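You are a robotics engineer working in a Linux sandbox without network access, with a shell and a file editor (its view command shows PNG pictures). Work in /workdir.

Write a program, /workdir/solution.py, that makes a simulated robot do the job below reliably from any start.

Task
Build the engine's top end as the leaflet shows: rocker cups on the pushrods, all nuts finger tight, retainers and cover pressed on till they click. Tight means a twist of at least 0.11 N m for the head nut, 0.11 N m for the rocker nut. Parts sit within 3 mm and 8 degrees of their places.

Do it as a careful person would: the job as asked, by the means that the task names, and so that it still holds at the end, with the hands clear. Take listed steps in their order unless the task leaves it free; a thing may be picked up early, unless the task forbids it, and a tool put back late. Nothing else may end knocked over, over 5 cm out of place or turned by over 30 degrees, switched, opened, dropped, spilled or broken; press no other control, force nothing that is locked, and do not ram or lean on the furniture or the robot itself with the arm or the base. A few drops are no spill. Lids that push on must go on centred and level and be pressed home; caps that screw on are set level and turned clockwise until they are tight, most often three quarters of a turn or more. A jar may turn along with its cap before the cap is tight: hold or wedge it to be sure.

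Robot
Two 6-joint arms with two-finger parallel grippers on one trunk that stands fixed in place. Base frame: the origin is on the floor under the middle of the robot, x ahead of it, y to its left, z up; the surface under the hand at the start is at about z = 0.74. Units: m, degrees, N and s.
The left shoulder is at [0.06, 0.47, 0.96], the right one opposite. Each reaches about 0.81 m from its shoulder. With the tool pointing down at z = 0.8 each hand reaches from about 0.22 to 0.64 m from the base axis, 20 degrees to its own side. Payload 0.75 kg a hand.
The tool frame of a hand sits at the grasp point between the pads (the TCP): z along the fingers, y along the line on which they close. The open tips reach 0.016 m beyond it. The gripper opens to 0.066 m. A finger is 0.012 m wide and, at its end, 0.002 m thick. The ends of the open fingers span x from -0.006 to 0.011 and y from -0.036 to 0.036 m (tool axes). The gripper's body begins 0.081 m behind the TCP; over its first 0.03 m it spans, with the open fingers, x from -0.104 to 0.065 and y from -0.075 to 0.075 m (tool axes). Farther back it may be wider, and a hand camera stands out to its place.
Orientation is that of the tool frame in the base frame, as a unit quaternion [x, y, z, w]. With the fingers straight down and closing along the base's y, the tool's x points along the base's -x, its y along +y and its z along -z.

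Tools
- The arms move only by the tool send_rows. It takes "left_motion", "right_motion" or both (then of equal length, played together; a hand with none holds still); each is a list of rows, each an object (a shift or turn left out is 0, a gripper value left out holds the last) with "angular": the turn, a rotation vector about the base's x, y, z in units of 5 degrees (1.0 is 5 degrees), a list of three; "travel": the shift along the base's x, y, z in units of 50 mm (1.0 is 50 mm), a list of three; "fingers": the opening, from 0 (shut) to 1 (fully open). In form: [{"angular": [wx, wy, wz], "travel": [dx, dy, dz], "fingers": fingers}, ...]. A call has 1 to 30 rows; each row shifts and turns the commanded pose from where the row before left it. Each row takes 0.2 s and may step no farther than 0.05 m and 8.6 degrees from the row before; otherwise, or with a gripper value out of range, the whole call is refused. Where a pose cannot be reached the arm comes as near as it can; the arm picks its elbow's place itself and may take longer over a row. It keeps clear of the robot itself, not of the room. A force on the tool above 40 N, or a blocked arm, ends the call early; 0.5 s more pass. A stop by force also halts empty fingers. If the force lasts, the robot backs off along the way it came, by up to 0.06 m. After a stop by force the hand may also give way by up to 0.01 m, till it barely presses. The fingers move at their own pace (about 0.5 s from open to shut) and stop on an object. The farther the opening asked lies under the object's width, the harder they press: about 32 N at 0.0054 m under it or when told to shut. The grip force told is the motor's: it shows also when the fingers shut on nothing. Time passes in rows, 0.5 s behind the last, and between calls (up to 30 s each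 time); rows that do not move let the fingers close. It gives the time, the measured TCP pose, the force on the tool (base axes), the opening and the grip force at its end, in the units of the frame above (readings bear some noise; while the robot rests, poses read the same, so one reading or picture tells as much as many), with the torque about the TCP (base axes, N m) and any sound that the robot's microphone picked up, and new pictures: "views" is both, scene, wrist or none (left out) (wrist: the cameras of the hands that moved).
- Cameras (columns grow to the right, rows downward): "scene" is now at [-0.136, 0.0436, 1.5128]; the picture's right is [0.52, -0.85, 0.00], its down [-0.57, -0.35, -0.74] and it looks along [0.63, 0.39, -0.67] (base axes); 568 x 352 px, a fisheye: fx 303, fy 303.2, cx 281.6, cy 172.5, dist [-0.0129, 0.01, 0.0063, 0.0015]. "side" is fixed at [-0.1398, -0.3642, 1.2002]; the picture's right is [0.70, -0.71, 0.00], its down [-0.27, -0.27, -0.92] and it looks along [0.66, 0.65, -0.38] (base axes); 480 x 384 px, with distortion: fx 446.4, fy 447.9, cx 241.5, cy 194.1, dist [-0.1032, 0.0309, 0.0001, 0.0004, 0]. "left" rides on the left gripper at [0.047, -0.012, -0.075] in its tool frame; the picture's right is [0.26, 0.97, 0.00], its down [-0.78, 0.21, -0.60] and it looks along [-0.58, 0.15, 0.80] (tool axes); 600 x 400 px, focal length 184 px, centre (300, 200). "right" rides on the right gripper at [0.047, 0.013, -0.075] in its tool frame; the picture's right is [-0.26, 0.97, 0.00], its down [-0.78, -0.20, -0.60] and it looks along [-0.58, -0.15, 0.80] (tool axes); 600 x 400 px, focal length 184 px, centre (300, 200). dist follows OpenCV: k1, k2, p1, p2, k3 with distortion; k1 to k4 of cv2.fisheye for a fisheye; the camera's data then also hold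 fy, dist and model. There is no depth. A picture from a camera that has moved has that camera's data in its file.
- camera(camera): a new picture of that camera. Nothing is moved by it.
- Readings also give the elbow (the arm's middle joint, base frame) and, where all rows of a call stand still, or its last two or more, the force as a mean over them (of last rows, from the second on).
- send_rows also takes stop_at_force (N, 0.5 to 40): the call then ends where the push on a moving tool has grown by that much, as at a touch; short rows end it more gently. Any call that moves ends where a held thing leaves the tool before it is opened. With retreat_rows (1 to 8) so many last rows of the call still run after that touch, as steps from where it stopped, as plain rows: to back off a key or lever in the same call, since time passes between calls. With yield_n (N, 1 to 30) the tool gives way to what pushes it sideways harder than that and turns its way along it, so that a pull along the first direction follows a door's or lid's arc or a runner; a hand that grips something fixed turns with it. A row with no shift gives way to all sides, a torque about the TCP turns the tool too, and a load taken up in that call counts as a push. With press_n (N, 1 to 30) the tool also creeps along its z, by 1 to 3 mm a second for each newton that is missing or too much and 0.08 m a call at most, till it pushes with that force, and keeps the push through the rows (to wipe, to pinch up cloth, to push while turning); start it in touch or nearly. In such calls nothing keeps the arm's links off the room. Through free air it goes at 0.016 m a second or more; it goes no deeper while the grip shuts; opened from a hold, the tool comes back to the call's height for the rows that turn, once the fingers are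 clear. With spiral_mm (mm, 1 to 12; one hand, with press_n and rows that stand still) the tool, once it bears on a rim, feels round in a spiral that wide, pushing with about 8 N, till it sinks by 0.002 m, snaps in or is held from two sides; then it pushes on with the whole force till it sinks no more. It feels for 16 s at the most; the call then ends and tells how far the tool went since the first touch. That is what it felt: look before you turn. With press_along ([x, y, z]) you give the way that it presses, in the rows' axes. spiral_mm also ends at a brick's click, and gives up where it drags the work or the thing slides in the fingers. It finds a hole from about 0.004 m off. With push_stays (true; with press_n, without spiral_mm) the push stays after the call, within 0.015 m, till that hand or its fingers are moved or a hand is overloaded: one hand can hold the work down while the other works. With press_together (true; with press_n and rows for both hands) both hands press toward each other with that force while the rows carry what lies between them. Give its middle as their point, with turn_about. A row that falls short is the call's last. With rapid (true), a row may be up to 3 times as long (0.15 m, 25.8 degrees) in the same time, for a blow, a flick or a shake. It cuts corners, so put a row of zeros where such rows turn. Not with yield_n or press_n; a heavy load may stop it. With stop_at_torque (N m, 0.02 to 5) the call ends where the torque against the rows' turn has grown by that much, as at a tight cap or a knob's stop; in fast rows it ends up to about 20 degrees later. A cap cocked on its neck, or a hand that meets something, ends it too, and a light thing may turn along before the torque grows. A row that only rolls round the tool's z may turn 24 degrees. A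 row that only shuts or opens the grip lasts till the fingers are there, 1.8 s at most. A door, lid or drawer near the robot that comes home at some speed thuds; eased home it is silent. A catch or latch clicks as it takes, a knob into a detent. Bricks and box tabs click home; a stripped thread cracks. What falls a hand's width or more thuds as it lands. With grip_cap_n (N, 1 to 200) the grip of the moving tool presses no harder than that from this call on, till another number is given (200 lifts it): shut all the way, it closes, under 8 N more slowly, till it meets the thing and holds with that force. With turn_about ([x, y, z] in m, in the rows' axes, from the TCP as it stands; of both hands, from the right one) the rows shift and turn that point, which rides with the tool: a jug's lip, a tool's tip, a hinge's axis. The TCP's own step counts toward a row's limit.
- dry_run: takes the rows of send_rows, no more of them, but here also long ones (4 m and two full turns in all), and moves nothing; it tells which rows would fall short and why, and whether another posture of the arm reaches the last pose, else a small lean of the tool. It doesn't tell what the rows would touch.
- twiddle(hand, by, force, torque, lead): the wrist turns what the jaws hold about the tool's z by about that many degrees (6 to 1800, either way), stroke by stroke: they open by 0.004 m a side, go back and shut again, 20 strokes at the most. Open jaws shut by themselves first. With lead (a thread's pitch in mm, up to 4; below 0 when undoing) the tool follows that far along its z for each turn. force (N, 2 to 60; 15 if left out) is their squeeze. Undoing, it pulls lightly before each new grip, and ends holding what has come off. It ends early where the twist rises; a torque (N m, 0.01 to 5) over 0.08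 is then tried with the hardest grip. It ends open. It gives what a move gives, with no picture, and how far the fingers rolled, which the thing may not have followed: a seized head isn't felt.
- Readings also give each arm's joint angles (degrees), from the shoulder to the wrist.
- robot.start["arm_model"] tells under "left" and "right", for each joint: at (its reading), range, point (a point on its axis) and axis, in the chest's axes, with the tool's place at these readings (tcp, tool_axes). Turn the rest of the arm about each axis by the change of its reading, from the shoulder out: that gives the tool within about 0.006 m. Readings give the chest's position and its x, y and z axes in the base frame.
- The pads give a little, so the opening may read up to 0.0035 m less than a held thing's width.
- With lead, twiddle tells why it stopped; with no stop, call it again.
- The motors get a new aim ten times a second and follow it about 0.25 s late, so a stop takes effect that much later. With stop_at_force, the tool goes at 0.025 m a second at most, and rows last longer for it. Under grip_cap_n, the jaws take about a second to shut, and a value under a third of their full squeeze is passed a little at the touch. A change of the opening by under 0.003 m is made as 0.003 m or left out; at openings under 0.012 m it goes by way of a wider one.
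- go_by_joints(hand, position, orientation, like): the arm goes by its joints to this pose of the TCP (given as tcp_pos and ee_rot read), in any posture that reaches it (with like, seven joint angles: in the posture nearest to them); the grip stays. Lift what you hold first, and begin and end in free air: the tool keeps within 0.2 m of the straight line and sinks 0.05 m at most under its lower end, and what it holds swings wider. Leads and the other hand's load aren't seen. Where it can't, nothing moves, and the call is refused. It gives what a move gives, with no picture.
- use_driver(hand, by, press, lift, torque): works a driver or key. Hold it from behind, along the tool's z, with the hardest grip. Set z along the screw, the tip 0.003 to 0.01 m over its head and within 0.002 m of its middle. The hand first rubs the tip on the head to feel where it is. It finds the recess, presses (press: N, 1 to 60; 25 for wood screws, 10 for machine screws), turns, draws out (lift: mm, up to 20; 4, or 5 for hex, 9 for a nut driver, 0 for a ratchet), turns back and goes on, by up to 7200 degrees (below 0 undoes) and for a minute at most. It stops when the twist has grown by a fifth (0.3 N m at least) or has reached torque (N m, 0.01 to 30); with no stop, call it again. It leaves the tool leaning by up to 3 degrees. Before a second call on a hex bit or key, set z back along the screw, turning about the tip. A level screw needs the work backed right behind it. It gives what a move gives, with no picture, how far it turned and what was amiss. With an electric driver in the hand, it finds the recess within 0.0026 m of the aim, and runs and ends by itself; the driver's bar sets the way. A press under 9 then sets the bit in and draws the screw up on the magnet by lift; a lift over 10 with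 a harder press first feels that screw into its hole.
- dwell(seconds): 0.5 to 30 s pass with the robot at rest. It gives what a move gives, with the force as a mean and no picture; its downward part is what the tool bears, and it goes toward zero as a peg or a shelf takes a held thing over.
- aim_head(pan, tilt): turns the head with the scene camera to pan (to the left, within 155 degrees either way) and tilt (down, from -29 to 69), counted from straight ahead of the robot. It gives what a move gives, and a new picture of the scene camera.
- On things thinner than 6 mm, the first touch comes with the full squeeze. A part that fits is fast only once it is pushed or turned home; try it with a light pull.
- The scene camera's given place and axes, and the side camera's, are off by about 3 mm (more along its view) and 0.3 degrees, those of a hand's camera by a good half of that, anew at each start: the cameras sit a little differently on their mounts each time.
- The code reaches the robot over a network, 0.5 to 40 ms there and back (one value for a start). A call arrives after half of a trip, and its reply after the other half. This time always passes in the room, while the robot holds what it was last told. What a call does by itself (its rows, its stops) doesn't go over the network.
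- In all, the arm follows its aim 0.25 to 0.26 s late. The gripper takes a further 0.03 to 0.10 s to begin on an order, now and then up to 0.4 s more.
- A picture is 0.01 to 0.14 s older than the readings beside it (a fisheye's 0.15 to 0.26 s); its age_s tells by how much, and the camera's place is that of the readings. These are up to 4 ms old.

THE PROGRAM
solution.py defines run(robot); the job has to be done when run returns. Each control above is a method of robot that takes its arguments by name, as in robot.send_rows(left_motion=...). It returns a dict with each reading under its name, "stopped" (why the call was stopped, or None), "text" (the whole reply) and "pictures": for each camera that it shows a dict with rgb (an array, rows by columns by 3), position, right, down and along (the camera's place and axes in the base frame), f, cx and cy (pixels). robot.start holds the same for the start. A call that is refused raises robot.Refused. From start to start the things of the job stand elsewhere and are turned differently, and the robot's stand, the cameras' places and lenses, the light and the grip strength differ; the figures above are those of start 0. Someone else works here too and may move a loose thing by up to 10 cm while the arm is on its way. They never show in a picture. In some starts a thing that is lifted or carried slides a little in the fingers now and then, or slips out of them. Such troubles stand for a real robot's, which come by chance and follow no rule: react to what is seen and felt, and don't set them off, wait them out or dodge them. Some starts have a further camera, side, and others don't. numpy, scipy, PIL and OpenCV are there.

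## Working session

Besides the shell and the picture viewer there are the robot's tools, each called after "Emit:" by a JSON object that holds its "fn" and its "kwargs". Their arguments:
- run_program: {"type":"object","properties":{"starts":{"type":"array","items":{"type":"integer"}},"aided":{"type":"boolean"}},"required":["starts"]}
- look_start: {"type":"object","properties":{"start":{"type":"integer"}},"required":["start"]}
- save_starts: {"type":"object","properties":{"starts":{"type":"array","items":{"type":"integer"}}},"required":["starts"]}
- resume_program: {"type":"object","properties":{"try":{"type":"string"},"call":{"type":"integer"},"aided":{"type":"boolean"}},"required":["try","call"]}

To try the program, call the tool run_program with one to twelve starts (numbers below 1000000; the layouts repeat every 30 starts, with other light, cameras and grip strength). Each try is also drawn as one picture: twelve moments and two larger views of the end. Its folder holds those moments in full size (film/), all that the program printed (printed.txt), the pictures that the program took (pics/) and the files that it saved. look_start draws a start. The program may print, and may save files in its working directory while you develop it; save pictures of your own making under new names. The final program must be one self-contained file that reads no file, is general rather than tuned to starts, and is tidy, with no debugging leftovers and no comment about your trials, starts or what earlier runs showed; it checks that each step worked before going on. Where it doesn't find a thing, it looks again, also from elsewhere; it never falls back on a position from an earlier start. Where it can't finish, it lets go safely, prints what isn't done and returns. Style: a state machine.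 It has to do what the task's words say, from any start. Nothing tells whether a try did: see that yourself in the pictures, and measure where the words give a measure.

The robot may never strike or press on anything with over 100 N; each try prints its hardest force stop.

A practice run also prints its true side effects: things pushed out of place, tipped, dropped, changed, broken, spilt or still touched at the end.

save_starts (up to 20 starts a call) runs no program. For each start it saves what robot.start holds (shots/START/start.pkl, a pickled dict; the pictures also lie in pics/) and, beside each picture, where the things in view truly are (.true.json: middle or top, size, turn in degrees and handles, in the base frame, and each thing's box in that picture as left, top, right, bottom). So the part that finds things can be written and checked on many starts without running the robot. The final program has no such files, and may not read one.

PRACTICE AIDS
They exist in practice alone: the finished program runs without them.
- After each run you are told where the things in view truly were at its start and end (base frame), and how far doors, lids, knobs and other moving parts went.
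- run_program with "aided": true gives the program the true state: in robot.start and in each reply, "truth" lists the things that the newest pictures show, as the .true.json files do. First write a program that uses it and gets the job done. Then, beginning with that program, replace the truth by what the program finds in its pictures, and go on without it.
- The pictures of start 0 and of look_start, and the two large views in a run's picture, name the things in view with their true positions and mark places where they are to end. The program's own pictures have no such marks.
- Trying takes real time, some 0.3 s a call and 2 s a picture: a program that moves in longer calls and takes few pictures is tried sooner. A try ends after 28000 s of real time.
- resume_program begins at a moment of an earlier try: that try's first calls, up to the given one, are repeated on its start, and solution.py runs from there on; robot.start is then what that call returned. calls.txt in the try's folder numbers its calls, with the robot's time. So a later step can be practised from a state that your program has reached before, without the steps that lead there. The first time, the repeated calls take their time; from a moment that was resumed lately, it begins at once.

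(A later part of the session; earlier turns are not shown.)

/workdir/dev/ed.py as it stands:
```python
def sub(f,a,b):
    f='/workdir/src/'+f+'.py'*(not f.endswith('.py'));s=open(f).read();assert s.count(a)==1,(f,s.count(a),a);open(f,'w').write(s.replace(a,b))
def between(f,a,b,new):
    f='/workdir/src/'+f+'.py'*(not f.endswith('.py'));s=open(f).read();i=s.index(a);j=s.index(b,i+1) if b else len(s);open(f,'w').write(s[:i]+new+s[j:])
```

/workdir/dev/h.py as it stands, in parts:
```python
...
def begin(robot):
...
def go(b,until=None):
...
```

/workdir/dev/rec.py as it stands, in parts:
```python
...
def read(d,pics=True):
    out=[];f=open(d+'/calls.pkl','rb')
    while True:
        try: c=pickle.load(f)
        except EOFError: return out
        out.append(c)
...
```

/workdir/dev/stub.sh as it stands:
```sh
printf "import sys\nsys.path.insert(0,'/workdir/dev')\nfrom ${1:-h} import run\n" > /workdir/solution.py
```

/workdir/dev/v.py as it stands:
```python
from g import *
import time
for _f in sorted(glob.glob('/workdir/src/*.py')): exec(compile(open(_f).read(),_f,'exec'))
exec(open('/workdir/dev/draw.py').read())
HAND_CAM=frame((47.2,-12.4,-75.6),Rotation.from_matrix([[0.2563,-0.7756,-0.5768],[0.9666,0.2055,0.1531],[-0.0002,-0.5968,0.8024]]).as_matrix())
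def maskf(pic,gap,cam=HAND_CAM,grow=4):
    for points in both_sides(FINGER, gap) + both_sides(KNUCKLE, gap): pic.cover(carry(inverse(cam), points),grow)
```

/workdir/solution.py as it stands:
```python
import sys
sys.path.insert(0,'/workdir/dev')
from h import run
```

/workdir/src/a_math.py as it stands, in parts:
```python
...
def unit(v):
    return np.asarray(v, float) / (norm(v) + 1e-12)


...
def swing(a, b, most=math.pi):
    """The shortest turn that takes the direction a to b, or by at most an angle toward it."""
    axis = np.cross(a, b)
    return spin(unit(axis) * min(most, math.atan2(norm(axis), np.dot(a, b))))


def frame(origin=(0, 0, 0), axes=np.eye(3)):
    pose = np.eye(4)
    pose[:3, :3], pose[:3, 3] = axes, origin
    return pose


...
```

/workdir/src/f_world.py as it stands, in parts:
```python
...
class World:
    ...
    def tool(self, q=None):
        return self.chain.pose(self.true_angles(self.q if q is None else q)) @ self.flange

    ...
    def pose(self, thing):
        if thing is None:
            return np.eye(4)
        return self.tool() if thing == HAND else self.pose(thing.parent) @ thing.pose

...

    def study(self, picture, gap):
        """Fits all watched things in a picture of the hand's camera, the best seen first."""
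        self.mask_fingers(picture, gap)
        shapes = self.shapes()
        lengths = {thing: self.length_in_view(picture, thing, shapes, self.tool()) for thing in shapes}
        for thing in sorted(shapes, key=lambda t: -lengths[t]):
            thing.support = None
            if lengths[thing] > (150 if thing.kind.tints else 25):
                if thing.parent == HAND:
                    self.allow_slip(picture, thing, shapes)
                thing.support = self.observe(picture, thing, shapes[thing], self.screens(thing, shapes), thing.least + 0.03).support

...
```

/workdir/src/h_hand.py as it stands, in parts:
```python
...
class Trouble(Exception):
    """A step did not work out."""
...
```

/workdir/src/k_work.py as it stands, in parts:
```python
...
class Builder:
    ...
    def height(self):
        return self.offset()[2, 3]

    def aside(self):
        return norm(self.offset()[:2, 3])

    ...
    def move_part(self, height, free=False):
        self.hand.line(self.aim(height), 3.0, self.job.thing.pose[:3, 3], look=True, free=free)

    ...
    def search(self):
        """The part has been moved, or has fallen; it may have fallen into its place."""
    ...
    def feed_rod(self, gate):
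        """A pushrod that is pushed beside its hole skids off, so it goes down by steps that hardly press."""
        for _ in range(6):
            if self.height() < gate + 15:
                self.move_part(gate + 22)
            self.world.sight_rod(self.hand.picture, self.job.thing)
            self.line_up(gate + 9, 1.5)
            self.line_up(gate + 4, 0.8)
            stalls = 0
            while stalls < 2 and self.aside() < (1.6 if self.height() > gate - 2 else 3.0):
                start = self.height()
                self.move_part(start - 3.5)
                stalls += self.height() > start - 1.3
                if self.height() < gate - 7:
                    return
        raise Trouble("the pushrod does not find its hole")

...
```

```bash
cd /workdir; cat > dev/rodfeed.py <<'EOF'
import glob,re,sys
for f in sorted(sum([glob.glob('/workdir/runs/%s/log.txt'%p) for p in sys.argv[2:]],[])):
    st=None;seq=[]
    for l in open(f):
        m=re.match(r'== (\d+) (\w+) (.*?) left',l)
        if m:
            if st=='insert' and len(seq)>=int(sys.argv[1]): print(f.split('/')[-2],n,' '.join(seq)[:420])
            st=m.group(2) if m.group(3)=='pushrod' else None;n=m.group(1);seq=[];continue
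        m=re.search(r'OFF \[(.*?)\]',l)
        if st and m: x,y,z=[float(v) for v in m.group(1).split()];seq.append('%.1f/%.1f'%(z-73.2,(x*x+y*y)**.5) if z>55 else '%.0f'%z)
        elif st and 'SLIP' in l: seq.append('S')
EOF
python3 dev/rodfeed.py 17 '046*' '037*'
```

```text
037_start60 361 8.1/0.5 3.4/0.7 -0.9/1.1 -4.7/0.5 -8.4/0.2 51 42 42 43 42 44 44 40 37 35 23 12 -0
037_start62 426 8.2/1.2 6.1/2.0 6.0/2.7 3.5/1.6 3.8/1.5 4.2/1.1 1.2/0.6 -3.2/0.2 -5.7/0.9 -9.9/0.3 50 42 39 35 22 10 5 5 4
037_start62 450 S 16.6/0.3 11.3/2.5 11.3/2.6 11.3/2.5 11.3/2.2 11.1/2.2 11.1/2.5 10.9/3.0 10.9/4.5 10.9/4.7 20.2/1.2 10.4/1.6 10.3/2.3 10.7/0.6 -5.2/3.5 1.7/0.5 2.2/0.2 -2.7/1.7 -12.8/1.9 42 40 42 42 42 42 34 18 10 9 7
037_start62 489 5.4/1.3 6.6/2.5 9.5/0.4 S 7.2/1.6 7.7/1.6 7.7/3.0 7.8/3.7 8.0/4.7 19.7/1.8 7.8/1.7 8.4/1.3 8.1/1.5 8.1/1.8 8.3/2.4 8.4/3.0 8.4/3.8 20.1/1.9 9.9/0.9 9.0/3.5 9.2/4.5 S 11.4/0.8 12.8/1.1 12.2/4.8 12.6/4.2 14.5/2.5 14.3/4.0 15.1/3.7 15.7/3.6 15.8/3.0 14.2/4.2 13.6/2.8 13.4/2.5 12.3/2.5 8.6/1.4 8.2/1.6 11.0/5.6 7.0/3.7 6.7/2.1 6.9/2.8 6.1/0.6 6.7/3.7 S 5.4/2.3 6.0/2.1 5.4/2.1 5.2/2.1 4.2/1.9 6.9/6.5 3.8/1.9 4.0/2.3 4.1/2.
037_start64 407 8.6/0.9 4.2/1.1 4.4/1.5 5.1/0.4 2.8/2.1 23.0/0.4 7.9/0.7 4.5/1.6 4.8/0.6 1.9/0.8 -0.7/0.3 -3.8/0.9 -6.5/0.2 -9.0/0.4 53 42 42 42 38 34 22 10 -2
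037_start66 378 9.5/0.1 4.1/0.9 3.3/1.2 3.9/0.2 0.7/1.3 -2.1/0.6 -6.1/1.4 -9.6/0.6 51 S 43 42 42 42 42 42 38 35 23 12 -0
046_start71 389 8.4/0.9 3.8/1.2 3.7/1.0 4.3/0.9 4.5/0.1 -1.2/1.6 18.4/3.1 5.1/3.8 7.3/1.9 7.8/0.9 4.5/0.4 0.8/1.6 0.4/3.6 20.4/0.4 9.7/0.7 4.3/0.7 0.9/0.7 0.8/1.6 0.6/2.0 20.2/1.9 7.5/0.2 3.6/0.9 2.0/1.8 3.7/0.7 0.2/0.6 -3.4/0.8 -7.1/0.5 54 43 42 38 34 23 15 4 1
046_start72 367 8.9/0.4 3.9/1.0 5.2/1.3 2.9/1.6 4.4/1.3 3.7/0.6 1.1/0.1 -2.1/0.6 -7.7/1.7 53 43 40 36 34 23 11 3 3
046_start72 393 10.2/0.4 3.6/0.5 2.9/1.4 2.9/1.6 21.9/0.3 8.3/0.6 4.3/1.0 3.0/0.9 5.1/1.0 3.9/0.9 4.4/1.3 1.0/0.3 -2.0/0.8 -4.4/0.7 -8.1/0.7 54 44 43 40 36 34 22 10 0
046_start73 332 9.5/0.7 4.1/0.7 2.9/1.8 21.8/0.2 8.7/0.1 2.6/0.4 0.5/0.6 0.2/0.3 S 0.4/7.3 22.8/0.4 S 10.9/6.6 9.4/0.2 5.0/1.5 4.2/0.1 1.3/0.9 -1.6/0.4 -4.8/1.0 -7.9/0.2 53 42 39 36 34 22 9 -0
046_start75 399 9.3/0.8 5.6/1.9 3.7/0.9 2.6/0.9 2.7/0.7 -1.9/1.5 -6.2/0.2 -11.1/0.5 50 42 42 41 42 40 43 40 35 23 S 9 -0
046_start76 389 6.7/1.5 6.1/0.4 6.9/0.1 7.0/0.7 8.0/0.8 3.1/1.1 2.7/0.7 2.1/1.2 -1.3/1.4 -4.5/1.2 -6.5/0.4 -6.6/0.9 23.5/0.3 9.0/1.1 2.0/0.6 3.0/0.4 0.0/0.4 -2.6/1.2 -4.0/1.1 -7.7/0.5 -9.0/0.9 S -9.0/5.4 -9.7/4.9 -10.6/6.1 -11.9/5.8 -12.2/6.1 -12.3/6.3 S -12.4/8.5 -13.4/6.0 -13.3/6.1 -13.7/5.9 -14.5/7.8 -14.6/7.3 S -14.1/6.1 -15.1/3.9 -15.2/4.5 -15.5/4.7 -15.8/5.1 -16.3/5.6 -16.0/3.9 52 S 52 S 48 48 47 47 S S S 12 2 0
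046_start77 374 7.4/1.6 8.7/0.8 3.6/0.1 0.2/0.3 -4.5/0.7 -7.8/0.5 53 42 42 42 42 42 42 37 33 21 9 1
```

```bash
cd /workdir; grep -n "def swing" -A8 src/a_math.py; cat > /tmp/e.py <<'EOF'
from ed import *
sub('f_world','    def study(','''    def touched_down(self, thing, early):
        """The tip of a held rod has met something that much sooner than expected, so it lies farther off than it looked."""
        tip, axis = thing.pose[:3, 3], thing.pose[:3, 2]
        pivot, sight = tip + axis * (axis @ ((3, 0, 7) - tip)), unit(tip - self.mount[:3, 3])
        tip = tip - sight * early / (self.tool()[2, :3] @ sight)
        thing.pose = frame(tip, swing(axis, unit(pivot - tip)) @ thing.pose[:3, :3])

    def study(''')
between('k_work','            stalls = 0\n            while stalls < 2','        raise Trouble("the pushrod does not find','''            stalls = 2 * (self.height() > gate + 6.5)
            while stalls < 2 and self.aside() < (1.6 if self.height() > gate - 2 else 3.0):
                start = self.height()
                self.move_part(start - (3.5 if start > gate - 7 else 7.0))
                stalls = stalls + 1 if self.height() > start - 1.3 else 0
                if self.height() < gate - 12:
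                    return
            if stalls == 2:
                self.world.touched_down(self.job.thing, 0.8 * (self.height() - gate - 0.5))
''')
EOF
cd dev; PYTHONPATH=. python3 /tmp/e.py; grep -n "def feed_rod" -A22 ../src/k_work.py; grep -n "^== .*\(insert\|carry\|approach\) pushrod" ../runs/037_start62/log.txt | head
```

```text
28:def swing(a, b, most=math.pi):
29-    """The shortest turn that takes the direction a to b, or by at most an angle toward it."""
30-    axis = np.cross(a, b)
31-    return spin(unit(axis) * min(most, math.atan2(norm(axis), np.dot(a, b))))
32-
33-
34-def frame(origin=(0, 0, 0), axes=np.eye(3)):
35-    pose = np.eye(4)
36-    pose[:3, :3], pose[:3, 3] = axes, origin
375:    def feed_rod(self, gate):
376-        """A pushrod that is pushed beside its hole skids off, so it goes down by steps that hardly press."""
377-        for _ in range(6):
378-            if self.height() < gate + 15:
379-                self.move_part(gate + 22)
380-            self.world.sight_rod(self.hand.picture, self.job.thing)
381-            self.line_up(gate + 9, 1.5)
382-            self.line_up(gate + 4, 0.8)
383-            stalls = 2 * (self.height() > gate + 6.5)
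384-            while stalls < 2 and self.aside() < (1.6 if self.height() > gate - 2 else 3.0):
385-                start = self.height()
386-                self.move_part(start - (3.5 if start > gate - 7 else 7.0))
387-                stalls = stalls + 1 if self.height() > start - 1.3 else 0
388-                if self.height() < gate - 12:
389-                    return
390-            if stalls == 2:
391-                self.world.touched_down(self.job.thing, 0.8 * (self.height() - gate - 0.5))
392-        raise Trouble("the pushrod does not find its hole")
393-
394-    def start_nut(self):
395-        """Sets a nut on the tip of its stud."""
396-        job = self.job
397-        for _ in range(6):
560:== 398 approach pushrod left 7 tries 0 cpu 116
569:== 403 carry pushrod left 7 tries 0 cpu 117
571:== 404 insert pushrod left 7 tries 0 cpu 118
592:== 420 approach pushrod left 6 tries 0 cpu 124
601:== 425 carry pushrod left 6 tries 0 cpu 125
603:== 426 insert pushrod left 6 tries 0 cpu 126
627:== 449 carry pushrod left 6 tries 1 cpu 134
629:== 450 insert pushrod left 6 tries 1 cpu 135
665:== 484 carry pushrod left 6 tries 2 cpu 147
669:== 486 carry pushrod left 6 tries 3 cpu 148
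```

```bash
cd /workdir; cat > dev/x21.py <<'EOF'
"""resume at a rod's insertion with a wrong depth"""
from h import *
def run(robot):
    b=begin(robot);j=b.job;e=float(open('/workdir/tmp/arg').read());b.world.touched_down(j.thing,e)
    go(b,lambda b:j not in b.jobs or b.state in('finish','report'));print('error',e,'done',j not in b.jobs,'calls',b.robot.n-b.robot.base,'tries',j.tries)
EOF
sh dev/stub.sh x21; echo -6 > tmp/arg; grep -n "^ *389\b" runs/046_start76/calls.txt | cut -c1-150; ls runs/046_start76/ck_0389*
```

```text
389:389 917.8 s send_rows
runs/046_start76/ck_0389_917.80.pkl
```

Emit:
{"fn": "resume_program", "kwargs": {"try": "046_start76", "call": 389, "aided": true}}

```text
start 76: the program ran to its end; ended at 955 s after 20 calls; force stops 0; side effects: none; picture: runs/047_start76/film.png
truly, at the start (base frame, m): locating dowel middle [0.559, 0.13, 0.76], turned -105.0 degrees; locating dowel middle [0.546, 0.082, 0.76], turned -105.0 degrees; copper head gasket middle [0.305, 0.578, 0.755], turned -102.0 degrees; cylinder head middle [0.511, 0.569, 0.784], turned -99.0 degrees; valve spring middle [0.501, 0.145, 0.761], turned -105.0 degrees; engine pushrod middle [0.529, 0.014, 0.805], turned -105.0 degrees; rocker arm middle [0.446, 0.046, 0.757], turned -105.0 degrees; valve spring middle [0.488, 0.097, 0.761], turned -105.0 degrees; engine pushrod middle [0.515, -0.039, 0.805], turned -105.0 degrees; rocker arm middle [0.435, 0.002, 0.757], turned -105.0 degrees; head nut middle [0.385, 0.175, 0.761], turned -105.0 degrees; head nut middle [0.37, 0.119, 0.761], turned -105.0 degrees; head nut middle [0.355, 0.063, 0.761], turned -105.0 degrees; head nut middle [0.341, 0.007, 0.761], turned -105.0 degrees; spring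 retainer middle [0.443, 0.16, 0.754], turned -105.0 degrees; rocker nut middle [0.451, -0.046, 0.757], turned -105.0 degrees
truly, at the end (base frame, m): locating dowel middle [0.445, 0.394, 0.824], turned -80.0 degrees; locating dowel middle [0.445, 0.286, 0.824], turned -70.0 degrees; copper head gasket middle [0.455, 0.339, 0.823], turned -90.0 degrees; cylinder head middle [0.452, 0.339, 0.868], turned -90.0 degrees; valve spring middle [0.432, 0.36, 0.871], turned -89.0 degrees; engine pushrod middle [0.481, 0.36, 0.841], turned -59.0 degrees; rocker arm middle [0.446, 0.046, 0.757], turned -105.0 degrees; valve spring middle [0.432, 0.318, 0.871], turned -70.0 degrees; engine pushrod middle [0.482, 0.319, 0.841], turned 161.0 degrees; rocker arm middle [0.435, 0.002, 0.757], turned -105.0 degrees; head nut middle [0.412, 0.394, 0.865], turned -32.0 degrees; head nut middle [0.498, 0.286, 0.865], turned -91.0 degrees; head nut middle [0.412, 0.286, 0.865], turned -108.0 degrees; head nut middle [0.498, 0.394, 0.865], turned -89.0 degrees; spring retainer middle [0.432, 0.36, 0.886], turned -53.0 degrees; rocker nut middle [0.451, -0.046, 0.757], turned -105.0 degrees
resumed /workdir/runs/046_start76/ck_0389_917.80.pkl
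error -6.0 done True calls 20 tries 0
```

```bash
cd /workdir; echo 7 > tmp/arg; python3 dev/rodfeed.py 1 '047*'
```

```text
047_start76 389 8.8/0.6 7.5/0.6 7.4/0.9 7.3/0.7 7.0/0.5 6.7/0.6 19.6/0.2 7.3/0.5 3.2/0.6 -0.3/0.9 -7.8/0.9 -16.8/1.0 42 41 34 18 4 -0
```

Emit:
{"fn": "resume_program", "kwargs": {"try": "046_start76", "call": 389}}

```text
start 76: the program ran to its end; ended at 981 s after 35 calls; force stops 0; side effects: none; picture: runs/048_start76/film.png
truly, at the start (base frame, m): locating dowel middle [0.559, 0.13, 0.76], turned -105.0 degrees; locating dowel middle [0.546, 0.082, 0.76], turned -105.0 degrees; copper head gasket middle [0.305, 0.578, 0.755], turned -102.0 degrees; cylinder head middle [0.511, 0.569, 0.784], turned -99.0 degrees; valve spring middle [0.501, 0.145, 0.761], turned -105.0 degrees; engine pushrod middle [0.529, 0.014, 0.805], turned -105.0 degrees; rocker arm middle [0.446, 0.046, 0.757], turned -105.0 degrees; valve spring middle [0.488, 0.097, 0.761], turned -105.0 degrees; engine pushrod middle [0.515, -0.039, 0.805], turned -105.0 degrees; rocker arm middle [0.435, 0.002, 0.757], turned -105.0 degrees; head nut middle [0.385, 0.175, 0.761], turned -105.0 degrees; head nut middle [0.37, 0.119, 0.761], turned -105.0 degrees; head nut middle [0.355, 0.063, 0.761], turned -105.0 degrees; head nut middle [0.341, 0.007, 0.761], turned -105.0 degrees; spring retainer middle [0.443, 0.16, 0.754], turned -105.0 degrees; rocker nut middle [0.451, -0.046, 0.757], turned -105.0 degrees
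truly, at the end (base frame, m): copper head gasket middle [0.455, 0.339, 0.823], turned -90.0 degrees; cylinder head middle [0.452, 0.339, 0.868], turned -90.0 degrees; valve spring middle [0.432, 0.36, 0.871], turned -89.0 degrees; engine pushrod middle [0.481, 0.36, 0.841], turned -59.0 degrees; rocker arm middle [0.446, 0.046, 0.757], turned -105.0 degrees; valve spring middle [0.432, 0.318, 0.871], turned -70.0 degrees; engine pushrod middle [0.482, 0.319, 0.841], turned 161.0 degrees; rocker arm middle [0.435, 0.002, 0.757], turned -105.0 degrees; head nut middle [0.412, 0.394, 0.865], turned -32.0 degrees; head nut middle [0.498, 0.286, 0.865], turned -91.0 degrees; head nut middle [0.412, 0.286, 0.865], turned -108.0 degrees; spring retainer middle [0.432, 0.36, 0.886], turned -53.0 degrees; rocker nut middle [0.451, -0.046, 0.757], turned -105.0 degrees; spring retainer middle [0.432, 0.318, 0.886], turned -91.0 degrees; rocker nut middle [0.393, -0.031, 0.757], turned -105.0 degrees; valve cover middle [0.39, 0.76, 0.785], turned -87.0 degrees
resumed /workdir/runs/047_start76/ck_0389_917.80.pkl
error 7.0 done True calls 35 tries 0
```

```bash
cd /workdir; python3 dev/rodfeed.py 1 '048*'
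```

```text
048_start76 389 7.4/1.0 3.4/0.2 0.2/1.8 18.5/1.2 9.7/1.1 2.8/0.9 2.3/1.1 1.5/0.7 3.0/0.4 0.2/0.7 -2.8/0.3 -3.1/0.3 -4.2/0.1 20.4/1.1 9.8/1.6 7.8/0.4 4.3/1.0 3.8/0.6 1.7/0.5 -1.5/0.7 -3.3/0.8 -6.0/0.9 -9.8/0.3 -15.0/0.7 46 43 42 40 36 25 14 2 1
```

```bash
cd /workdir; cat > dev/x22.py <<'EOF'
import x19
from h import *
def run(robot): x19.run(robot,(PUSHROD,ROCKER,ROCKER_NUT,COVER),(HEAD_NUT,))
EOF
sh dev/stub.sh x22
```

```text
(no output)
```

Emit:
{"fn": "run_program", "kwargs": {"starts": [0,1,2,3,4,5], "aided": true}}

```text
start 0: the program ran to its end; ended at 1282 s after 561 calls; force stops 0; side effects: none; picture: runs/049_start0/film.png
truly, at the start (base frame, m): locating dowel middle [0.566, 0.089, 0.76], turned -111.0 degrees; locating dowel middle [0.548, 0.042, 0.76], turned -111.0 degrees; copper head gasket middle [0.355, 0.532, 0.755], turned -76.0 degrees; cylinder head middle [0.53, 0.536, 0.784], turned -76.0 degrees; valve spring middle [0.51, 0.11, 0.761], turned -111.0 degrees; engine pushrod middle [0.522, -0.023, 0.805], turned -111.0 degrees; rocker arm middle [0.444, 0.018, 0.757], turned -111.0 degrees; valve spring middle [0.492, 0.064, 0.761], turned -111.0 degrees; engine pushrod middle [0.503, -0.075, 0.805], turned -111.0 degrees; rocker arm middle [0.427, -0.024, 0.757], turned -111.0 degrees; head nut middle [0.398, 0.153, 0.761], turned -111.0 degrees; head nut middle [0.377, 0.099, 0.761], turned -111.0 degrees; head nut middle [0.356, 0.045, 0.761], turned -111.0 degrees; head nut middle [0.335, -0.009, 0.761], turned -111.0 degrees; spring retainer middle [0.454, 0.132, 0.754], turned -111.0 degrees; rocker nut middle [0.439, -0.074, 0.757], turned -111.0 degrees
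truly, at the end (base frame, m): locating dowel middle [0.445, 0.394, 0.824], turned -79.0 degrees; locating dowel middle [0.445, 0.286, 0.824], turned -56.0 degrees; copper head gasket middle [0.455, 0.339, 0.823], turned -90.0 degrees; cylinder head middle [0.451, 0.34, 0.868], turned -91.0 degrees; valve spring middle [0.432, 0.361, 0.871], turned -90.0 degrees; engine pushrod middle [0.481, 0.361, 0.841], turned 124.0 degrees; rocker arm middle [0.457, 0.361, 0.9], turned -92.0 degrees; valve spring middle [0.431, 0.319, 0.871], turned -81.0 degrees; engine pushrod middle [0.481, 0.319, 0.841], turned -166.0 degrees; rocker arm middle [0.457, 0.318, 0.9], turned -91.0 degrees; head nut middle [0.397, 0.153, 0.761], turned -111.0 degrees; head nut middle [0.376, 0.099, 0.761], turned -111.0 degrees; head nut middle [0.355, 0.045, 0.761], turned -111.0 degrees; head nut middle [0.334, -0.009, 0.761], turned -111.0 degrees; spring retainer middle [0.432, 0.361, 0.886], turned -90.0 degrees; rocker nut middle [0.455, 0.318, 0.913], turned -116.0 degrees
pushrod    ok n167+74 T2 0.26/90 0.26/90 0.26/90 0.22/90 0.58/89 0.58/89
pushrod    ok n241+54 T2 0.55/2 0.55/2
rocker     ok n295+33 T2 1.08/0 1.07/0
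rocker     ok n328+31 T2 0.76/1 0.74/0
rocker nut ok n359+78 T3 0.88/0 0.77/0
rocker nut ok n437+82 T3 0.77/0 0.71/1
cover      ok n519+41 T2 0.95/89 0.84/0

start 1: the program ran to its end; ended at 1309 s after 541 calls; force stops 0; side effects: none; picture: runs/049_start1/film.png
truly, at the start (base frame, m): copper head gasket middle [0.357, 0.589, 0.755], turned -86.0 degrees; cylinder head middle [0.526, 0.541, 0.784], turned -101.0 degrees; valve spring middle [0.522, 0.093, 0.761], turned -116.0 degrees; engine pushrod middle [0.523, -0.041, 0.805], turned -116.0 degrees; rocker arm middle [0.448, 0.007, 0.757], turned -116.0 degrees; valve spring middle [0.5, 0.049, 0.761], turned -116.0 degrees; engine pushrod middle [0.499, -0.09, 0.805], turned -116.0 degrees; rocker arm middle [0.429, -0.034, 0.757], turned -116.0 degrees; head nut middle [0.414, 0.146, 0.761], turned -116.0 degrees; head nut middle [0.389, 0.094, 0.761], turned -116.0 degrees; head nut middle [0.363, 0.042, 0.761], turned -116.0 degrees; head nut middle [0.338, -0.01, 0.761], turned -116.0 degrees; spring retainer middle [0.468, 0.12, 0.754], turned -116.0 degrees; rocker nut middle [0.436, -0.084, 0.757], turned -116.0 degrees; spring retainer middle [0.446, 0.075, 0.754], turned -116.0 degrees; rocker nut middle [0.382, -0.057, 0.757], turned -116.0 degrees
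truly, at the end (base frame, m): locating dowel middle [0.445, 0.286, 0.824], turned -75.0 degrees; copper head gasket middle [0.454, 0.34, 0.823], turned -90.0 degrees; cylinder head middle [0.45, 0.34, 0.868], turned -90.0 degrees; valve spring middle [0.431, 0.361, 0.871], turned -88.0 degrees; engine pushrod middle [0.48, 0.36, 0.841], turned -60.0 degrees; rocker arm middle [0.456, 0.36, 0.9], turned -92.0 degrees; valve spring middle [0.43, 0.319, 0.871], turned -85.0 degrees; engine pushrod middle [0.481, 0.319, 0.841], turned 75.0 degrees; rocker arm middle [0.456, 0.319, 0.9], turned -91.0 degrees; head nut middle [0.412, 0.146, 0.761], turned -116.0 degrees; head nut middle [0.387, 0.094, 0.761], turned -116.0 degrees; head nut middle [0.362, 0.042, 0.761], turned -116.0 degrees; head nut middle [0.337, -0.01, 0.761], turned -116.0 degrees; spring retainer middle [0.431, 0.361, 0.886], turned -96.0 degrees; rocker nut middle [0.454, 0.319, 0.913], turned -103.0 degrees; spring retainer middle [0.43, 0.319, 0.886], turned -92.0 degrees
pushrod    ok n181+50 T4 0.76/89 0.91/89 [carry: the pushrod has left the fingers] 0.44/89 0.70/90
pushrod    ok n231+35 T2 0.66/90 0.83/90
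rocker     ok n266+39 T4 0.95/1 0.97/1 [lift: the rocker has left the fingers] 0.98/1 0.97/0
rocker     ok n305+37 T2 0.98/1 0.95/0
rocker nut ok n342+70 T3 0.84/0 0.66/0
rocker nut ok n412+90 T4 0.69/0 - - - 0.29/89 - 0.43/0 - 0.52/0 - 0.18/90 0.59/0 - 0.68/0 - [search: the rocker nut is nowhere to be ]
cover      ok n502+38 T2 1.26/0 1.22/0

start 2: the program ran to its end; ended at 1242 s after 495 calls; force stops 0; side effects: none; picture: runs/049_start2/film.png
truly, at the start (base frame, m): locating dowel middle [0.512, 0.155, 0.76], turned -108.0 degrees; locating dowel middle [0.496, 0.108, 0.76], turned -108.0 degrees; copper head gasket middle [0.33, 0.576, 0.755], turned -113.0 degrees; cylinder head middle [0.505, 0.534, 0.784], turned -65.0 degrees; valve spring middle [0.455, 0.174, 0.761], turned -108.0 degrees; engine pushrod middle [0.474, 0.041, 0.805], turned -108.0 degrees; rocker arm middle [0.394, 0.078, 0.757], turned -108.0 degrees; valve spring middle [0.439, 0.127, 0.761], turned -108.0 degrees; engine pushrod middle [0.457, -0.011, 0.805], turned -108.0 degrees; rocker arm middle [0.38, 0.036, 0.757], turned -108.0 degrees; head nut middle [0.341, 0.211, 0.761], turned -108.0 degrees; head nut middle [0.323, 0.156, 0.761], turned -108.0 degrees; head nut middle [0.305, 0.101, 0.761], turned -108.0 degrees; head nut middle [0.287, 0.046, 0.761], turned -108.0 degrees; spring retainer middle [0.398, 0.193, 0.754], turned -108.0 degrees; rocker nut middle [0.393, -0.013, 0.757], turned -108.0 degrees
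truly, at the end (base frame, m): 
pushrod    ok n153+46 T3 0.83/89 0.79/90 set 0.55/90
pushrod    ok n199+46 T3 0.71/89 0.73/90 set 0.56/90
rocker     ok n245+29 T2 1.00/0 0.95/0
rocker     ok n274+29 T2 0.77/0 0.76/1
rocker nut ok n303+76 T2 0.65/0 - 0.67/0 - 0.83/0 - 0.18/89 0.50/0 - 0.46/0 0.37/0
rocker nut ok n379+70 T3 0.74/0 0.59/0
cover      ok n449+45 T2 0.94/0 0.94/0

start 3: the program ran to its end; ended at 1237 s after 516 calls; force stops 0; side effects: none; picture: runs/049_start3/film.png
truly, at the start (base frame, m): locating dowel middle [0.547, 0.152, 0.76], turned -83.0 degrees; locating dowel middle [0.553, 0.103, 0.76], turned -83.0 degrees; copper head gasket middle [0.433, 0.564, 0.755], turned -105.0 degrees; cylinder head middle [0.593, 0.566, 0.784], turned -87.0 degrees; valve spring middle [0.487, 0.145, 0.761], turned -83.0 degrees; engine pushrod middle [0.561, 0.033, 0.805], turned -83.0 degrees; rocker arm middle [0.473, 0.033, 0.757], turned -83.0 degrees; valve spring middle [0.493, 0.095, 0.761], turned -83.0 degrees; engine pushrod middle [0.568, -0.021, 0.805], turned -83.0 degrees; rocker arm middle [0.478, -0.012, 0.757], turned -83.0 degrees; head nut middle [0.368, 0.131, 0.761], turned -83.0 degrees; head nut middle [0.375, 0.073, 0.761], turned -83.0 degrees; head nut middle [0.382, 0.016, 0.761], turned -83.0 degrees; head nut middle [0.389, -0.042, 0.761], turned -83.0 degrees; spring retainer middle [0.428, 0.138, 0.754], turned -83.0 degrees; rocker nut middle [0.511, -0.05, 0.757], turned -83.0 degrees
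truly, at the end (base frame, m): locating dowel middle [0.495, 0.394, 0.824], turned -74.0 degrees; locating dowel middle [0.495, 0.286, 0.824], turned -63.0 degrees; copper head gasket middle [0.505, 0.34, 0.823], turned -90.0 degrees; cylinder head middle [0.501, 0.34, 0.868], turned -91.0 degrees; valve spring middle [0.482, 0.362, 0.871], turned -52.0 degrees; engine pushrod middle [0.532, 0.361, 0.841], turned 70.0 degrees; rocker arm middle [0.508, 0.361, 0.9], turned -91.0 degrees; valve spring middle [0.482, 0.32, 0.871], turned -60.0 degrees; engine pushrod middle [0.531, 0.319, 0.841], turned 34.0 degrees; rocker arm middle [0.507, 0.32, 0.9], turned -92.0 degrees; head nut middle [0.374, 0.135, 0.761], turned -84.0 degrees; head nut middle [0.382, 0.079, 0.761], turned -84.0 degrees; head nut middle [0.387, 0.02, 0.761], turned -84.0 degrees; head nut middle [0.393, -0.038, 0.761], turned -84.0 degrees; spring retainer middle [0.482, 0.362, 0.886], turned -51.0 degrees; rocker nut middle [0.505, 0.319, 0.913], turned -80.0 degrees
pushrod    ok n154+67 T5 0.76/90 0.78/90 [grasp: the fingers missed the pushrod] set 0.75/89
pushrod    ok n221+42 T3 0.79/90 0.73/89 set 0.81/90
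rocker     ok n263+33 T3 0.83/0 0.83/0 0.81/0 0.82/0
rocker     ok n296+35 T3 1.02/0 0.98/0 0.92/1 0.89/1
rocker nut ok n331+71 T3 0.66/0 0.59/1
rocker nut ok n402+73 T3 0.56/0 0.50/0
cover      ok n475+40 T2 0.91/2 0.95/0

start 4: the program ran to its end; ended at 1367 s after 558 calls; force stops 0; side effects: none; picture: runs/049_start4/film.png
truly, at the start (base frame, m): locating dowel middle [0.513, 0.194, 0.76], turned -93.0 degrees; locating dowel middle [0.51, 0.144, 0.76], turned -93.0 degrees; copper head gasket middle [0.322, 0.485, 0.755], turned -121.0 degrees; cylinder head middle [0.529, 0.512, 0.784], turned -83.0 degrees; valve spring middle [0.453, 0.197, 0.761], turned -93.0 degrees; engine pushrod middle [0.507, 0.075, 0.805], turned -93.0 degrees; rocker arm middle [0.419, 0.089, 0.757], turned -93.0 degrees; valve spring middle [0.45, 0.147, 0.761], turned -93.0 degrees; engine pushrod middle [0.504, 0.02, 0.805], turned -93.0 degrees; rocker arm middle [0.417, 0.044, 0.757], turned -93.0 degrees; head nut middle [0.333, 0.204, 0.761], turned -93.0 degrees; head nut middle [0.33, 0.146, 0.761], turned -93.0 degrees; head nut middle [0.327, 0.088, 0.761], turned -93.0 degrees; head nut middle [0.324, 0.03, 0.761], turned -93.0 degrees; spring retainer middle [0.393, 0.2, 0.754], turned -93.0 degrees; rocker nut middle [0.443, 0.001, 0.757], turned -93.0 degrees
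truly, at the end (base frame, m): locating dowel middle [0.445, 0.394, 0.824], turned -130.0 degrees; locating dowel middle [0.445, 0.286, 0.824], turned -37.0 degrees; copper head gasket middle [0.455, 0.34, 0.823], turned -90.0 degrees; cylinder head middle [0.451, 0.34, 0.868], turned -91.0 degrees; valve spring middle [0.432, 0.361, 0.871], turned 178.0 degrees; engine pushrod middle [0.482, 0.36, 0.841], turned -89.0 degrees; rocker arm middle [0.457, 0.36, 0.9], turned -93.0 degrees; valve spring middle [0.432, 0.319, 0.871], turned -52.0 degrees; engine pushrod middle [0.481, 0.319, 0.841], turned 34.0 degrees; rocker arm middle [0.457, 0.319, 0.9], turned -92.0 degrees; head nut middle [0.33, 0.202, 0.761], turned -93.0 degrees; head nut middle [0.328, 0.144, 0.761], turned -93.0 degrees; head nut middle [0.326, 0.086, 0.761], turned -93.0 degrees; head nut middle [0.323, 0.029, 0.761], turned -93.0 degrees; spring retainer middle [0.432, 0.361, 0.886], turned -152.0 degrees; rocker nut middle [0.455, 0.319, 0.913], turned -169.0 degrees
pushrod    ok n190+48 T3 0.79/90 0.80/90 set 0.74/89
pushrod    ok n238+63 T6 0.60/90 0.58/89 [approach: there is no way to grip the pu] 0.63/90 0.72/90 0.66/89 0.63/89 0.66/90 0.64/89 set 0.58/90
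rocker     ok n301+37 T4 1.08/1 1.00/1 [lift: the rocker has left the fingers] 1.07/0 0.98/2
rocker     ok n338+41 T4 0.81/0 0.72/0 [carry: the rocker has left the fingers] 0.85/0 0.81/1
rocker nut ok n379+65 T2 0.74/0 0.64/0
rocker nut ok n444+74 T3 0.68/0 0.49/0
cover      ok n518+39 T2 0.97/0 0.96/0

start 5: the program ran to its end; ended at 1179 s after 489 calls; force stops 0; side effects: none; picture: runs/049_start5/film.png
truly, at the start (base frame, m): locating dowel middle [0.536, 0.134, 0.76], turned -110.0 degrees; locating dowel middle [0.519, 0.087, 0.76], turned -110.0 degrees; copper head gasket middle [0.295, 0.498, 0.755], turned -93.0 degrees; cylinder head middle [0.499, 0.54, 0.784], turned -83.0 degrees; valve spring middle [0.479, 0.154, 0.761], turned -110.0 degrees; engine pushrod middle [0.495, 0.021, 0.805], turned -110.0 degrees; rocker arm middle [0.415, 0.06, 0.757], turned -110.0 degrees; valve spring middle [0.462, 0.107, 0.761], turned -110.0 degrees; engine pushrod middle [0.477, -0.031, 0.805], turned -110.0 degrees; rocker arm middle [0.4, 0.018, 0.757], turned -110.0 degrees; head nut middle [0.366, 0.194, 0.761], turned -110.0 degrees; head nut middle [0.347, 0.14, 0.761], turned -110.0 degrees; head nut middle [0.327, 0.085, 0.761], turned -110.0 degrees; head nut middle [0.307, 0.031, 0.761], turned -110.0 degrees; spring retainer middle [0.423, 0.174, 0.754], turned -110.0 degrees; rocker nut middle [0.413, -0.032, 0.757], turned -110.0 degrees
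truly, at the end (base frame, m): locating dowel middle [0.445, 0.394, 0.824], turned -87.0 degrees; locating dowel middle [0.445, 0.286, 0.824], turned -54.0 degrees; copper head gasket middle [0.455, 0.34, 0.823], turned -90.0 degrees; cylinder head middle [0.45, 0.34, 0.868], turned -90.0 degrees; valve spring middle [0.431, 0.361, 0.871], turned -89.0 degrees; engine pushrod middle [0.481, 0.362, 0.841], turned 79.0 degrees; rocker arm middle [0.456, 0.361, 0.9], turned -91.0 degrees; valve spring middle [0.431, 0.32, 0.871], turned -79.0 degrees; engine pushrod middle [0.481, 0.319, 0.841], turned 62.0 degrees; rocker arm middle [0.456, 0.32, 0.9], turned -91.0 degrees; head nut middle [0.366, 0.195, 0.761], turned -110.0 degrees; head nut middle [0.347, 0.14, 0.761], turned -110.0 degrees; head nut middle [0.327, 0.085, 0.761], turned -110.0 degrees; head nut middle [0.307, 0.031, 0.761], turned -110.0 degrees; spring retainer middle [0.43, 0.361, 0.886], turned -52.0 degrees; rocker nut middle [0.454, 0.319, 0.913], turned -104.0 degrees
pushrod    ok n151+47 T3 0.51/89 0.52/90 set 0.54/90
pushrod    ok n198+33 T2 0.46/90 0.60/88
rocker     ok n231+26 T2 1.09/1 1.06/0
rocker     ok n257+29 T2 0.86/1 0.84/0
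rocker nut ok n286+77 T2 0.70/0 - 0.17/90 0.71/0 - 0.21/89 0.56/0 - 0.41/0 0.35/0
rocker nut ok n363+85 T3 0.67/0 0.53/0
cover      ok n448+40 T2 1.06/0 1.09/0
```

```bash
cd /workdir; cat src/g_find.py; sed -n '/def look_close/,$p' src/i_survey.py; grep -n "DROP rocker nut" -A26 runs/049_start5/log.txt | head -30 | cut -c1-230 | sed 's/ F\[[^]]*\] gap/ g/; s/ \+/ /g'
```

```text
# ------------------------------------------------------------------ finding the big things from afar

WORK_AREA = np.mgrid[120:860:8.0, -350:950:8.0, TABLE:TABLE + 1].reshape(3, -1).T


def table_places(picture, camera, tints):
    """The places of the work area that lie within the outline of the table's top."""
    green = sample(tints["table"], picture.project(carry(inverse(camera), WORK_AREA))[:, None])[:, 0] > 0.6
    grid = green.reshape(len(np.unique(WORK_AREA[:, 0])), -1).astype(np.uint8)
    grid = cv2.morphologyEx(grid, cv2.MORPH_OPEN, np.ones((4, 4), np.uint8))
    if not grid.any():
        return WORK_AREA
    patches = cv2.connectedComponents(grid)[1]
    sizes = np.bincount(patches[patches > 0])
    grid = (sizes[patches] > sizes.max() / 12).astype(np.uint8)
    cv2.fillConvexPoly(grid, cv2.convexHull(cv2.findNonZero(grid)), 1)
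    return WORK_AREA[cv2.erode(grid, np.ones((5, 5), np.uint8)).ravel() > 0]


def colour_peaks(picture, camera, tints, kind, places, count):
    """The places, out of a list, round which the picture shows the colours of a kind of thing."""
    back, score = inverse(camera), np.zeros(len(places))
    for name, points, weight in kind.tints:
        where = picture.project(carry(back, places[:, None] + points + kind.rest * UP))
        score += weight * sample(tints[name] * picture.free, where).mean(1)
    peaks = []
    while len(peaks) < count and score.max() > 0.2:
        peaks.append((places[score.argmax()] + kind.rest * UP, score.max()))
        score[norm(places - places[score.argmax()], axis=1) < 45] = 0
    return peaks


def find_from_afar(picture, camera, tints, kind, shape, screens, places):
    """The pose of a big thing that stands somewhere on the table, and how well the picture bears it out."""
    back, best = inverse(camera), (None, 0.0)
    centred = Shape().add(shape, flat(*-kind.at[:2] * (kind is TRAY)))
    peaks = colour_peaks(picture, camera, tints, kind, places, 14)
    for rank, (place, score) in enumerate(peaks):
        if best[1] > 0.4 and (rank > 2 or score < 0.7 * peaks[0][1]):
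            break
        size = np.ptp(shape.edges[:, :2], axis=0).max()
        yaws = np.arange(-120 * DEG, -60 * DEG, 0.03) if kind is LEAFLET else np.arange(0, kind.period, 14 / size)
        guesses = [flat(*place, yaw) for yaw in yaws]
        for _, pose in picture.sweep(centred, camera, guesses, 150 if kind is LEAFLET else 0.1 * size + 12, 3 + size / 150)[:6]:
            fit = picture.fit(centred, back @ pose, slack((3, 3, 1), (0, 0, 3)), screens, 1)
            if fit.support > best[1]:
                pose = camera @ fit.pose @ flat(*-kind.at[:2] * (kind is TRAY))
                best = flat(*pose[:2, 3], TABLE + kind.rest, heading(pose)), fit.support
    return best


class Scene:
    """The hand's picture, cleared of all that the other things account for, in which a stray thing is looked for."""

    def __init__(self, world, picture, thing, around, table):
        self.kind, self.around, self.room = thing.kind, around, Room(world, [thing])
        self.camera, self.back = world.camera(), inverse(world.camera())
        picture, self.screens = copy.copy(picture), []
        picture.free = picture.free.copy()
        for other in world.things:
            if other.kind is TRAY:
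                self.screens.append((other.shape, self.back @ world.pose(other)))
            elif other is not thing and other.kind is not STAND:
                picture.cover(carry(self.back @ world.pose(other), other.kind.skin), 2 + (other.kind is LEAFLET) * 4)
        self.picture = picture.without(self.screens, (Shape(), np.eye(4)))
        self.places = np.mgrid[-280:281:2.5, -280:281:2.5, 0:1].reshape(3, -1).T + around
        self.places[:, 2] = self.room.floor(self.places)
        seen = carry(self.back, self.places)
        on_table = cKDTree(table[:, :2]).query(self.places[:, :2], distance_upper_bound=7)[0] < 7
        self.in_view = (seen[:, 2] > 40) & (norm(seen, axis=1) < 450) & on_table
        self.stain = self.picture.stain(self.kind, seen[self.in_view & (self.places[:, 2] == TABLE)][::7])

    def spots(self, around, span, refuted):
        """The places within span round a place at which the thing's colour shows most."""
        places, side = self.places + min(self.kind.width, self.kind.height) / 2 * UP, math.isqrt(len(self.places))
        stain = sample(self.stain, self.picture.project(carry(self.back, places)).reshape(side, side, 2)) * self.in_view.reshape(side, side)
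        blur = (2 + self.kind.size / 6) / 2.5
        score = (cv2.GaussianBlur(stain, (0, 0), blur) - cv2.GaussianBlur(stain, (0, 0), 3 * blur)).ravel()
        away = norm((places - around)[:, :2], axis=1)
        score *= (away < span) / (1 + (away / 200) ** 2)
        for place in refuted:
            score[norm((places - place)[:, :2], axis=1) < 12] = 0
        spots, least = [], max(0.015, 0.25 * score.max())
        while len(spots) < 5 and score.max() > least:
            spots.append(places[score.argmax()])
            score[norm(places - spots[-1], axis=1) < 10 + self.kind.size / 2] = 0
        return spots

    def guesses(self, spot):
        """The poses in which the thing may rest near a spot, as far as they run with the picture's edges."""
        kind, found = self.kind, []
        for rest in kind.rests:
            period = (kind.period or 0.1) if lean(rest) < 0.1 else math.pi * (2 - kind.even)
            for level in set(self.room.floor(spot + disc(kind.size / 2, 0)).round()):
                if abs(level - spot[2]) < 40:
                    poses = [flat(*spot[:2], level, yaw) @ rest for yaw in np.arange(0, period, min(7 / kind.size, 0.35))]
                    found += self.picture.sweep(kind.shape, self.camera, poses, 6 + kind.size / 4, 1.2 + kind.size / 80)[:2]
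        return [pose for _, pose in sorted(found, key=lambda f: -f[0])[:12]]

    def weigh(self, guess, at_home=False):
        """The thing's pose near a guess, and how well the picture bears it out; at home it may stand in a hole."""
        kind, picture = self.kind, self.picture
        motions = slack((1.5, 1.5, 0.7), (2, 2, 4), frame(kind.middle, guess[:3, :3].T))
        fit = picture.fit(kind.shape, self.back @ guess, motions, self.screens, 2)
        whole = np.minimum(picture.outline(kind.shape, fit.pose, anywhere=True)[2], 4).sum()
        contrast = picture.stands_out(self.stain, carry(fit.pose, kind.skin))
        score = fit.support * min(1.0, fit.length / (0.6 * whole + 1)) * (0.5 + 0.7 * contrast)
        return self.camera @ fit.pose, score * (1.25 if at_home else self.room.bears(kind, self.camera @ fit.pose))

    def find(self, span, home=None, refuted=(), other=None):
        """The likeliest pose of the thing within span, and its score; another scene that shows the place has a say in it."""
        scenes = [self] + [other] * bool(other)
        guesses = [guess for scene in scenes for spot in scene.spots(self.around, span, refuted) for guess in scene.guesses(spot)]
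        if home is not None and norm((home[:3, 3] - self.around)[:2]) < span:
            guesses.append(home)
        best = (None, 0.0)
        for guess in guesses:
            poses, scores = zip(*[scene.weigh(guess, guess is home) for scene in scenes])
            if min(scores) > 0 and np.mean(scores) > best[1]:
                best = poses[np.argmax(np.multiply(scores, (1.3, 1)[:len(scores)]))], np.mean(scores)
        return best
    def look_close(self, thing, pose, home=None, scene=None):
        """Tells whether a thing is about at pose, and learns how it lies there."""
        kind, place = thing.kind, carry(pose, thing.kind.middle)
        self.world.lay(thing, pose)
        self.hand.view(thing, [tool for far in (135, 175) for tool in self.aimed_at(place, far + kind.size, range(-120, 121, 40))], OPEN)
        pose, score = Scene(self.world, self.hand.picture, thing, place, self.table).find(25 + kind.size / 3, home, other=scene)
        if score < (0.33 if kind.size < 50 else 0.44):
            return False
        self.world.lay(thing, pose)
        thing.least = 0.27
        return True

    def find_again(self, thing, around, home, refuted):
        """Looks for a stray thing from more and more places; refuted gathers the spots that turn out to be something else."""
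        world, hand = self.world, self.hand
        around = np.r_[around[:2], TABLE + 10]
        lookouts = [(around, yaw) for yaw in (0, 75, -75)] + [(around + 130 * spin(bearing * DEG * UP)[:, 0], 0) for bearing in range(0, 360, 60)]
        for place, yaw in lookouts:
            stances = hand.usable([tool for far in (250, 320) for tool in self.aimed_at(place, far + thing.kind.size / 3, [yaw])], OPEN)
            if stances:
                hand.travel(stances[0], OPEN)
            scene = Scene(world, hand.picture, thing, around, self.table)
            pose, score = scene.find(270, home, refuted)
            if score > 0.27:
                if self.look_close(thing, pose, home, scene):
                    return
                refuted.append(carry(pose, thing.kind.middle))
        if thing.kind.tints:
            hand.travel(LOOKOUT, look=False)
            if not self.find_big([thing]):
                return
        refuted.clear()
        raise Trouble(f"the {thing.kind.name} is nowhere to be seen")
427:!! DROP rocker nut at 294 t 725.3 [342.7 -0.2 932.5] [ -0.3 -0.5 -110.3] home [349.4 -12.8 750. ] [ -0. -0.2 -110.2] [([0.366, 0.195, 0.761], [0.017, 0.017, 0.022], -110.0), ([0.347, 0.14, 0.761], [0.017, 0.017, 0.022]
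428-== 294 recover rocker nut left 3 tries 1 cpu 1
429- 296 t727 fingers g 26.0/0N 
430- 297 t729 line err [ 0.5 -0.3 0.6] [-0.3 -0.3 0. ] g 26.0/0N block:0.85 tray:0.59 rockern:0.18 
431-== 297 search rocker nut left 3 tries 1 cpu 1
432- 298 t731 travel err [-0.6 1.8 -1.4] [0.2 0.1 0.3] g 65.9/0N tray:0.63 rockern:0.07 
433- found 0.70 [345. -3. 749.] [ 0.3 0.1 19.9] lean 0 0s
434- 299 t737 travel err [-1.5 1. -3.3] [ 0.4 0.2 -0.2] g 65.9/0N tray:0.62 rockern:0.50 
435- found 0.00 0s
436- 301 t746 travel err [1. 0.3 1.3] [-0. -0.1 0.4] g 65.9/0N tray:0.62 rockern:0.63 
437- found 0.17 [450. 46.4 756. ] [73.8 61.7 61.4] lean 90 0s
438- 303 t754 travel err [-0.1 -1.1 1. ] [-0.4 -0. -0.1] g 65.9/0N tray:0.72 rockern:0.67 
439- found 0.71 [344.6 -2.9 749. ] [ 0.1 -0. 18.7] lean 0 0s
440- 304 t758 travel err [-1.1 0.9 0.7] [ 0.1 -0.3 -0.3] g 65.9/0N tray:0.62 rockern:0.57 
441- found 0.00 0s
442- 305 t764 travel err [ 0.8 -0.7 0. ] [-0.1 -0.1 0.1] g 65.9/0N tray:0.71 
443- found 0.21 [546.5 36.5 746.8] [ 20.6 115.7 116. ] lean 90 0s
444- 306 t766 travel err [ 0.4 -2. -0.1] [-0.6 -0.2 -0.3] g 65.9/0N block:0.80 tray:0.72 head:0.85 rockern:0.58 
445- found 0.56 [344.6 -3.6 748.8] [-0.6 -0.1 20.3] lean 1 0s
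446- 307 t772 travel err [-1.6 2.2 -1.2] [ 0.2 0.4 -0.5] g 65.9/0N tray:0.62 rockern:0.54 
447- found 0.00 0s
448- 308 t778 travel err [ 3.5 -2.9 1.1] [-0.3 -0.4 0.2] g 65.9/0N block:0.85 tray:0.68 rockern:0.43 
449- found 0.41 [344.7 -3.1 749.1] [-0.1 0.1 0.5] lean 0 0s
450- 309 t783 travel err [-1.3 -0. 0.6] [ 0. 0.5 -0.3] g 65.9/0N tray:0.72 rockern:0.36 
451- found 0.35 [344.9 -3.3 749. ] [-0.2 -0. 0.5] lean 0 1s
452-== 309 approach rocker nut left 3 tries 2 cpu 8
453- 310 t789 travel err [-2.3 0.2 -1.6] [0.4 0.2 0. ] g 26.0/0N tray:0.64 rockern:0.65 
--
543:!! DROP rocker nut at 372 t 923.7 [431. 0.2 807.3] [ -0.6 0. -106.5] home [405.3 -32.3 750.2] [ -0. -0.2 -109.7] [([0.366, 0.195, 0.761], [0.017, 0.017, 0.022], -110.0), ([0.347, 0.14, 0.761], [0.017, 0.017, 0.022]
544-== 372 recover rocker nut left 2 tries 1 cpu 1
```

```bash
cd /workdir; python3 -c "
import cv2
a=cv2.imread('runs/049_start2/film.png');print(a.shape);cv2.imwrite('tmp/m.png',cv2.resize(a[400:],None,fx=0.7,fy=0.7,interpolation=cv2.INTER_AREA))"
```

```text
(1000, 1280, 3)
```

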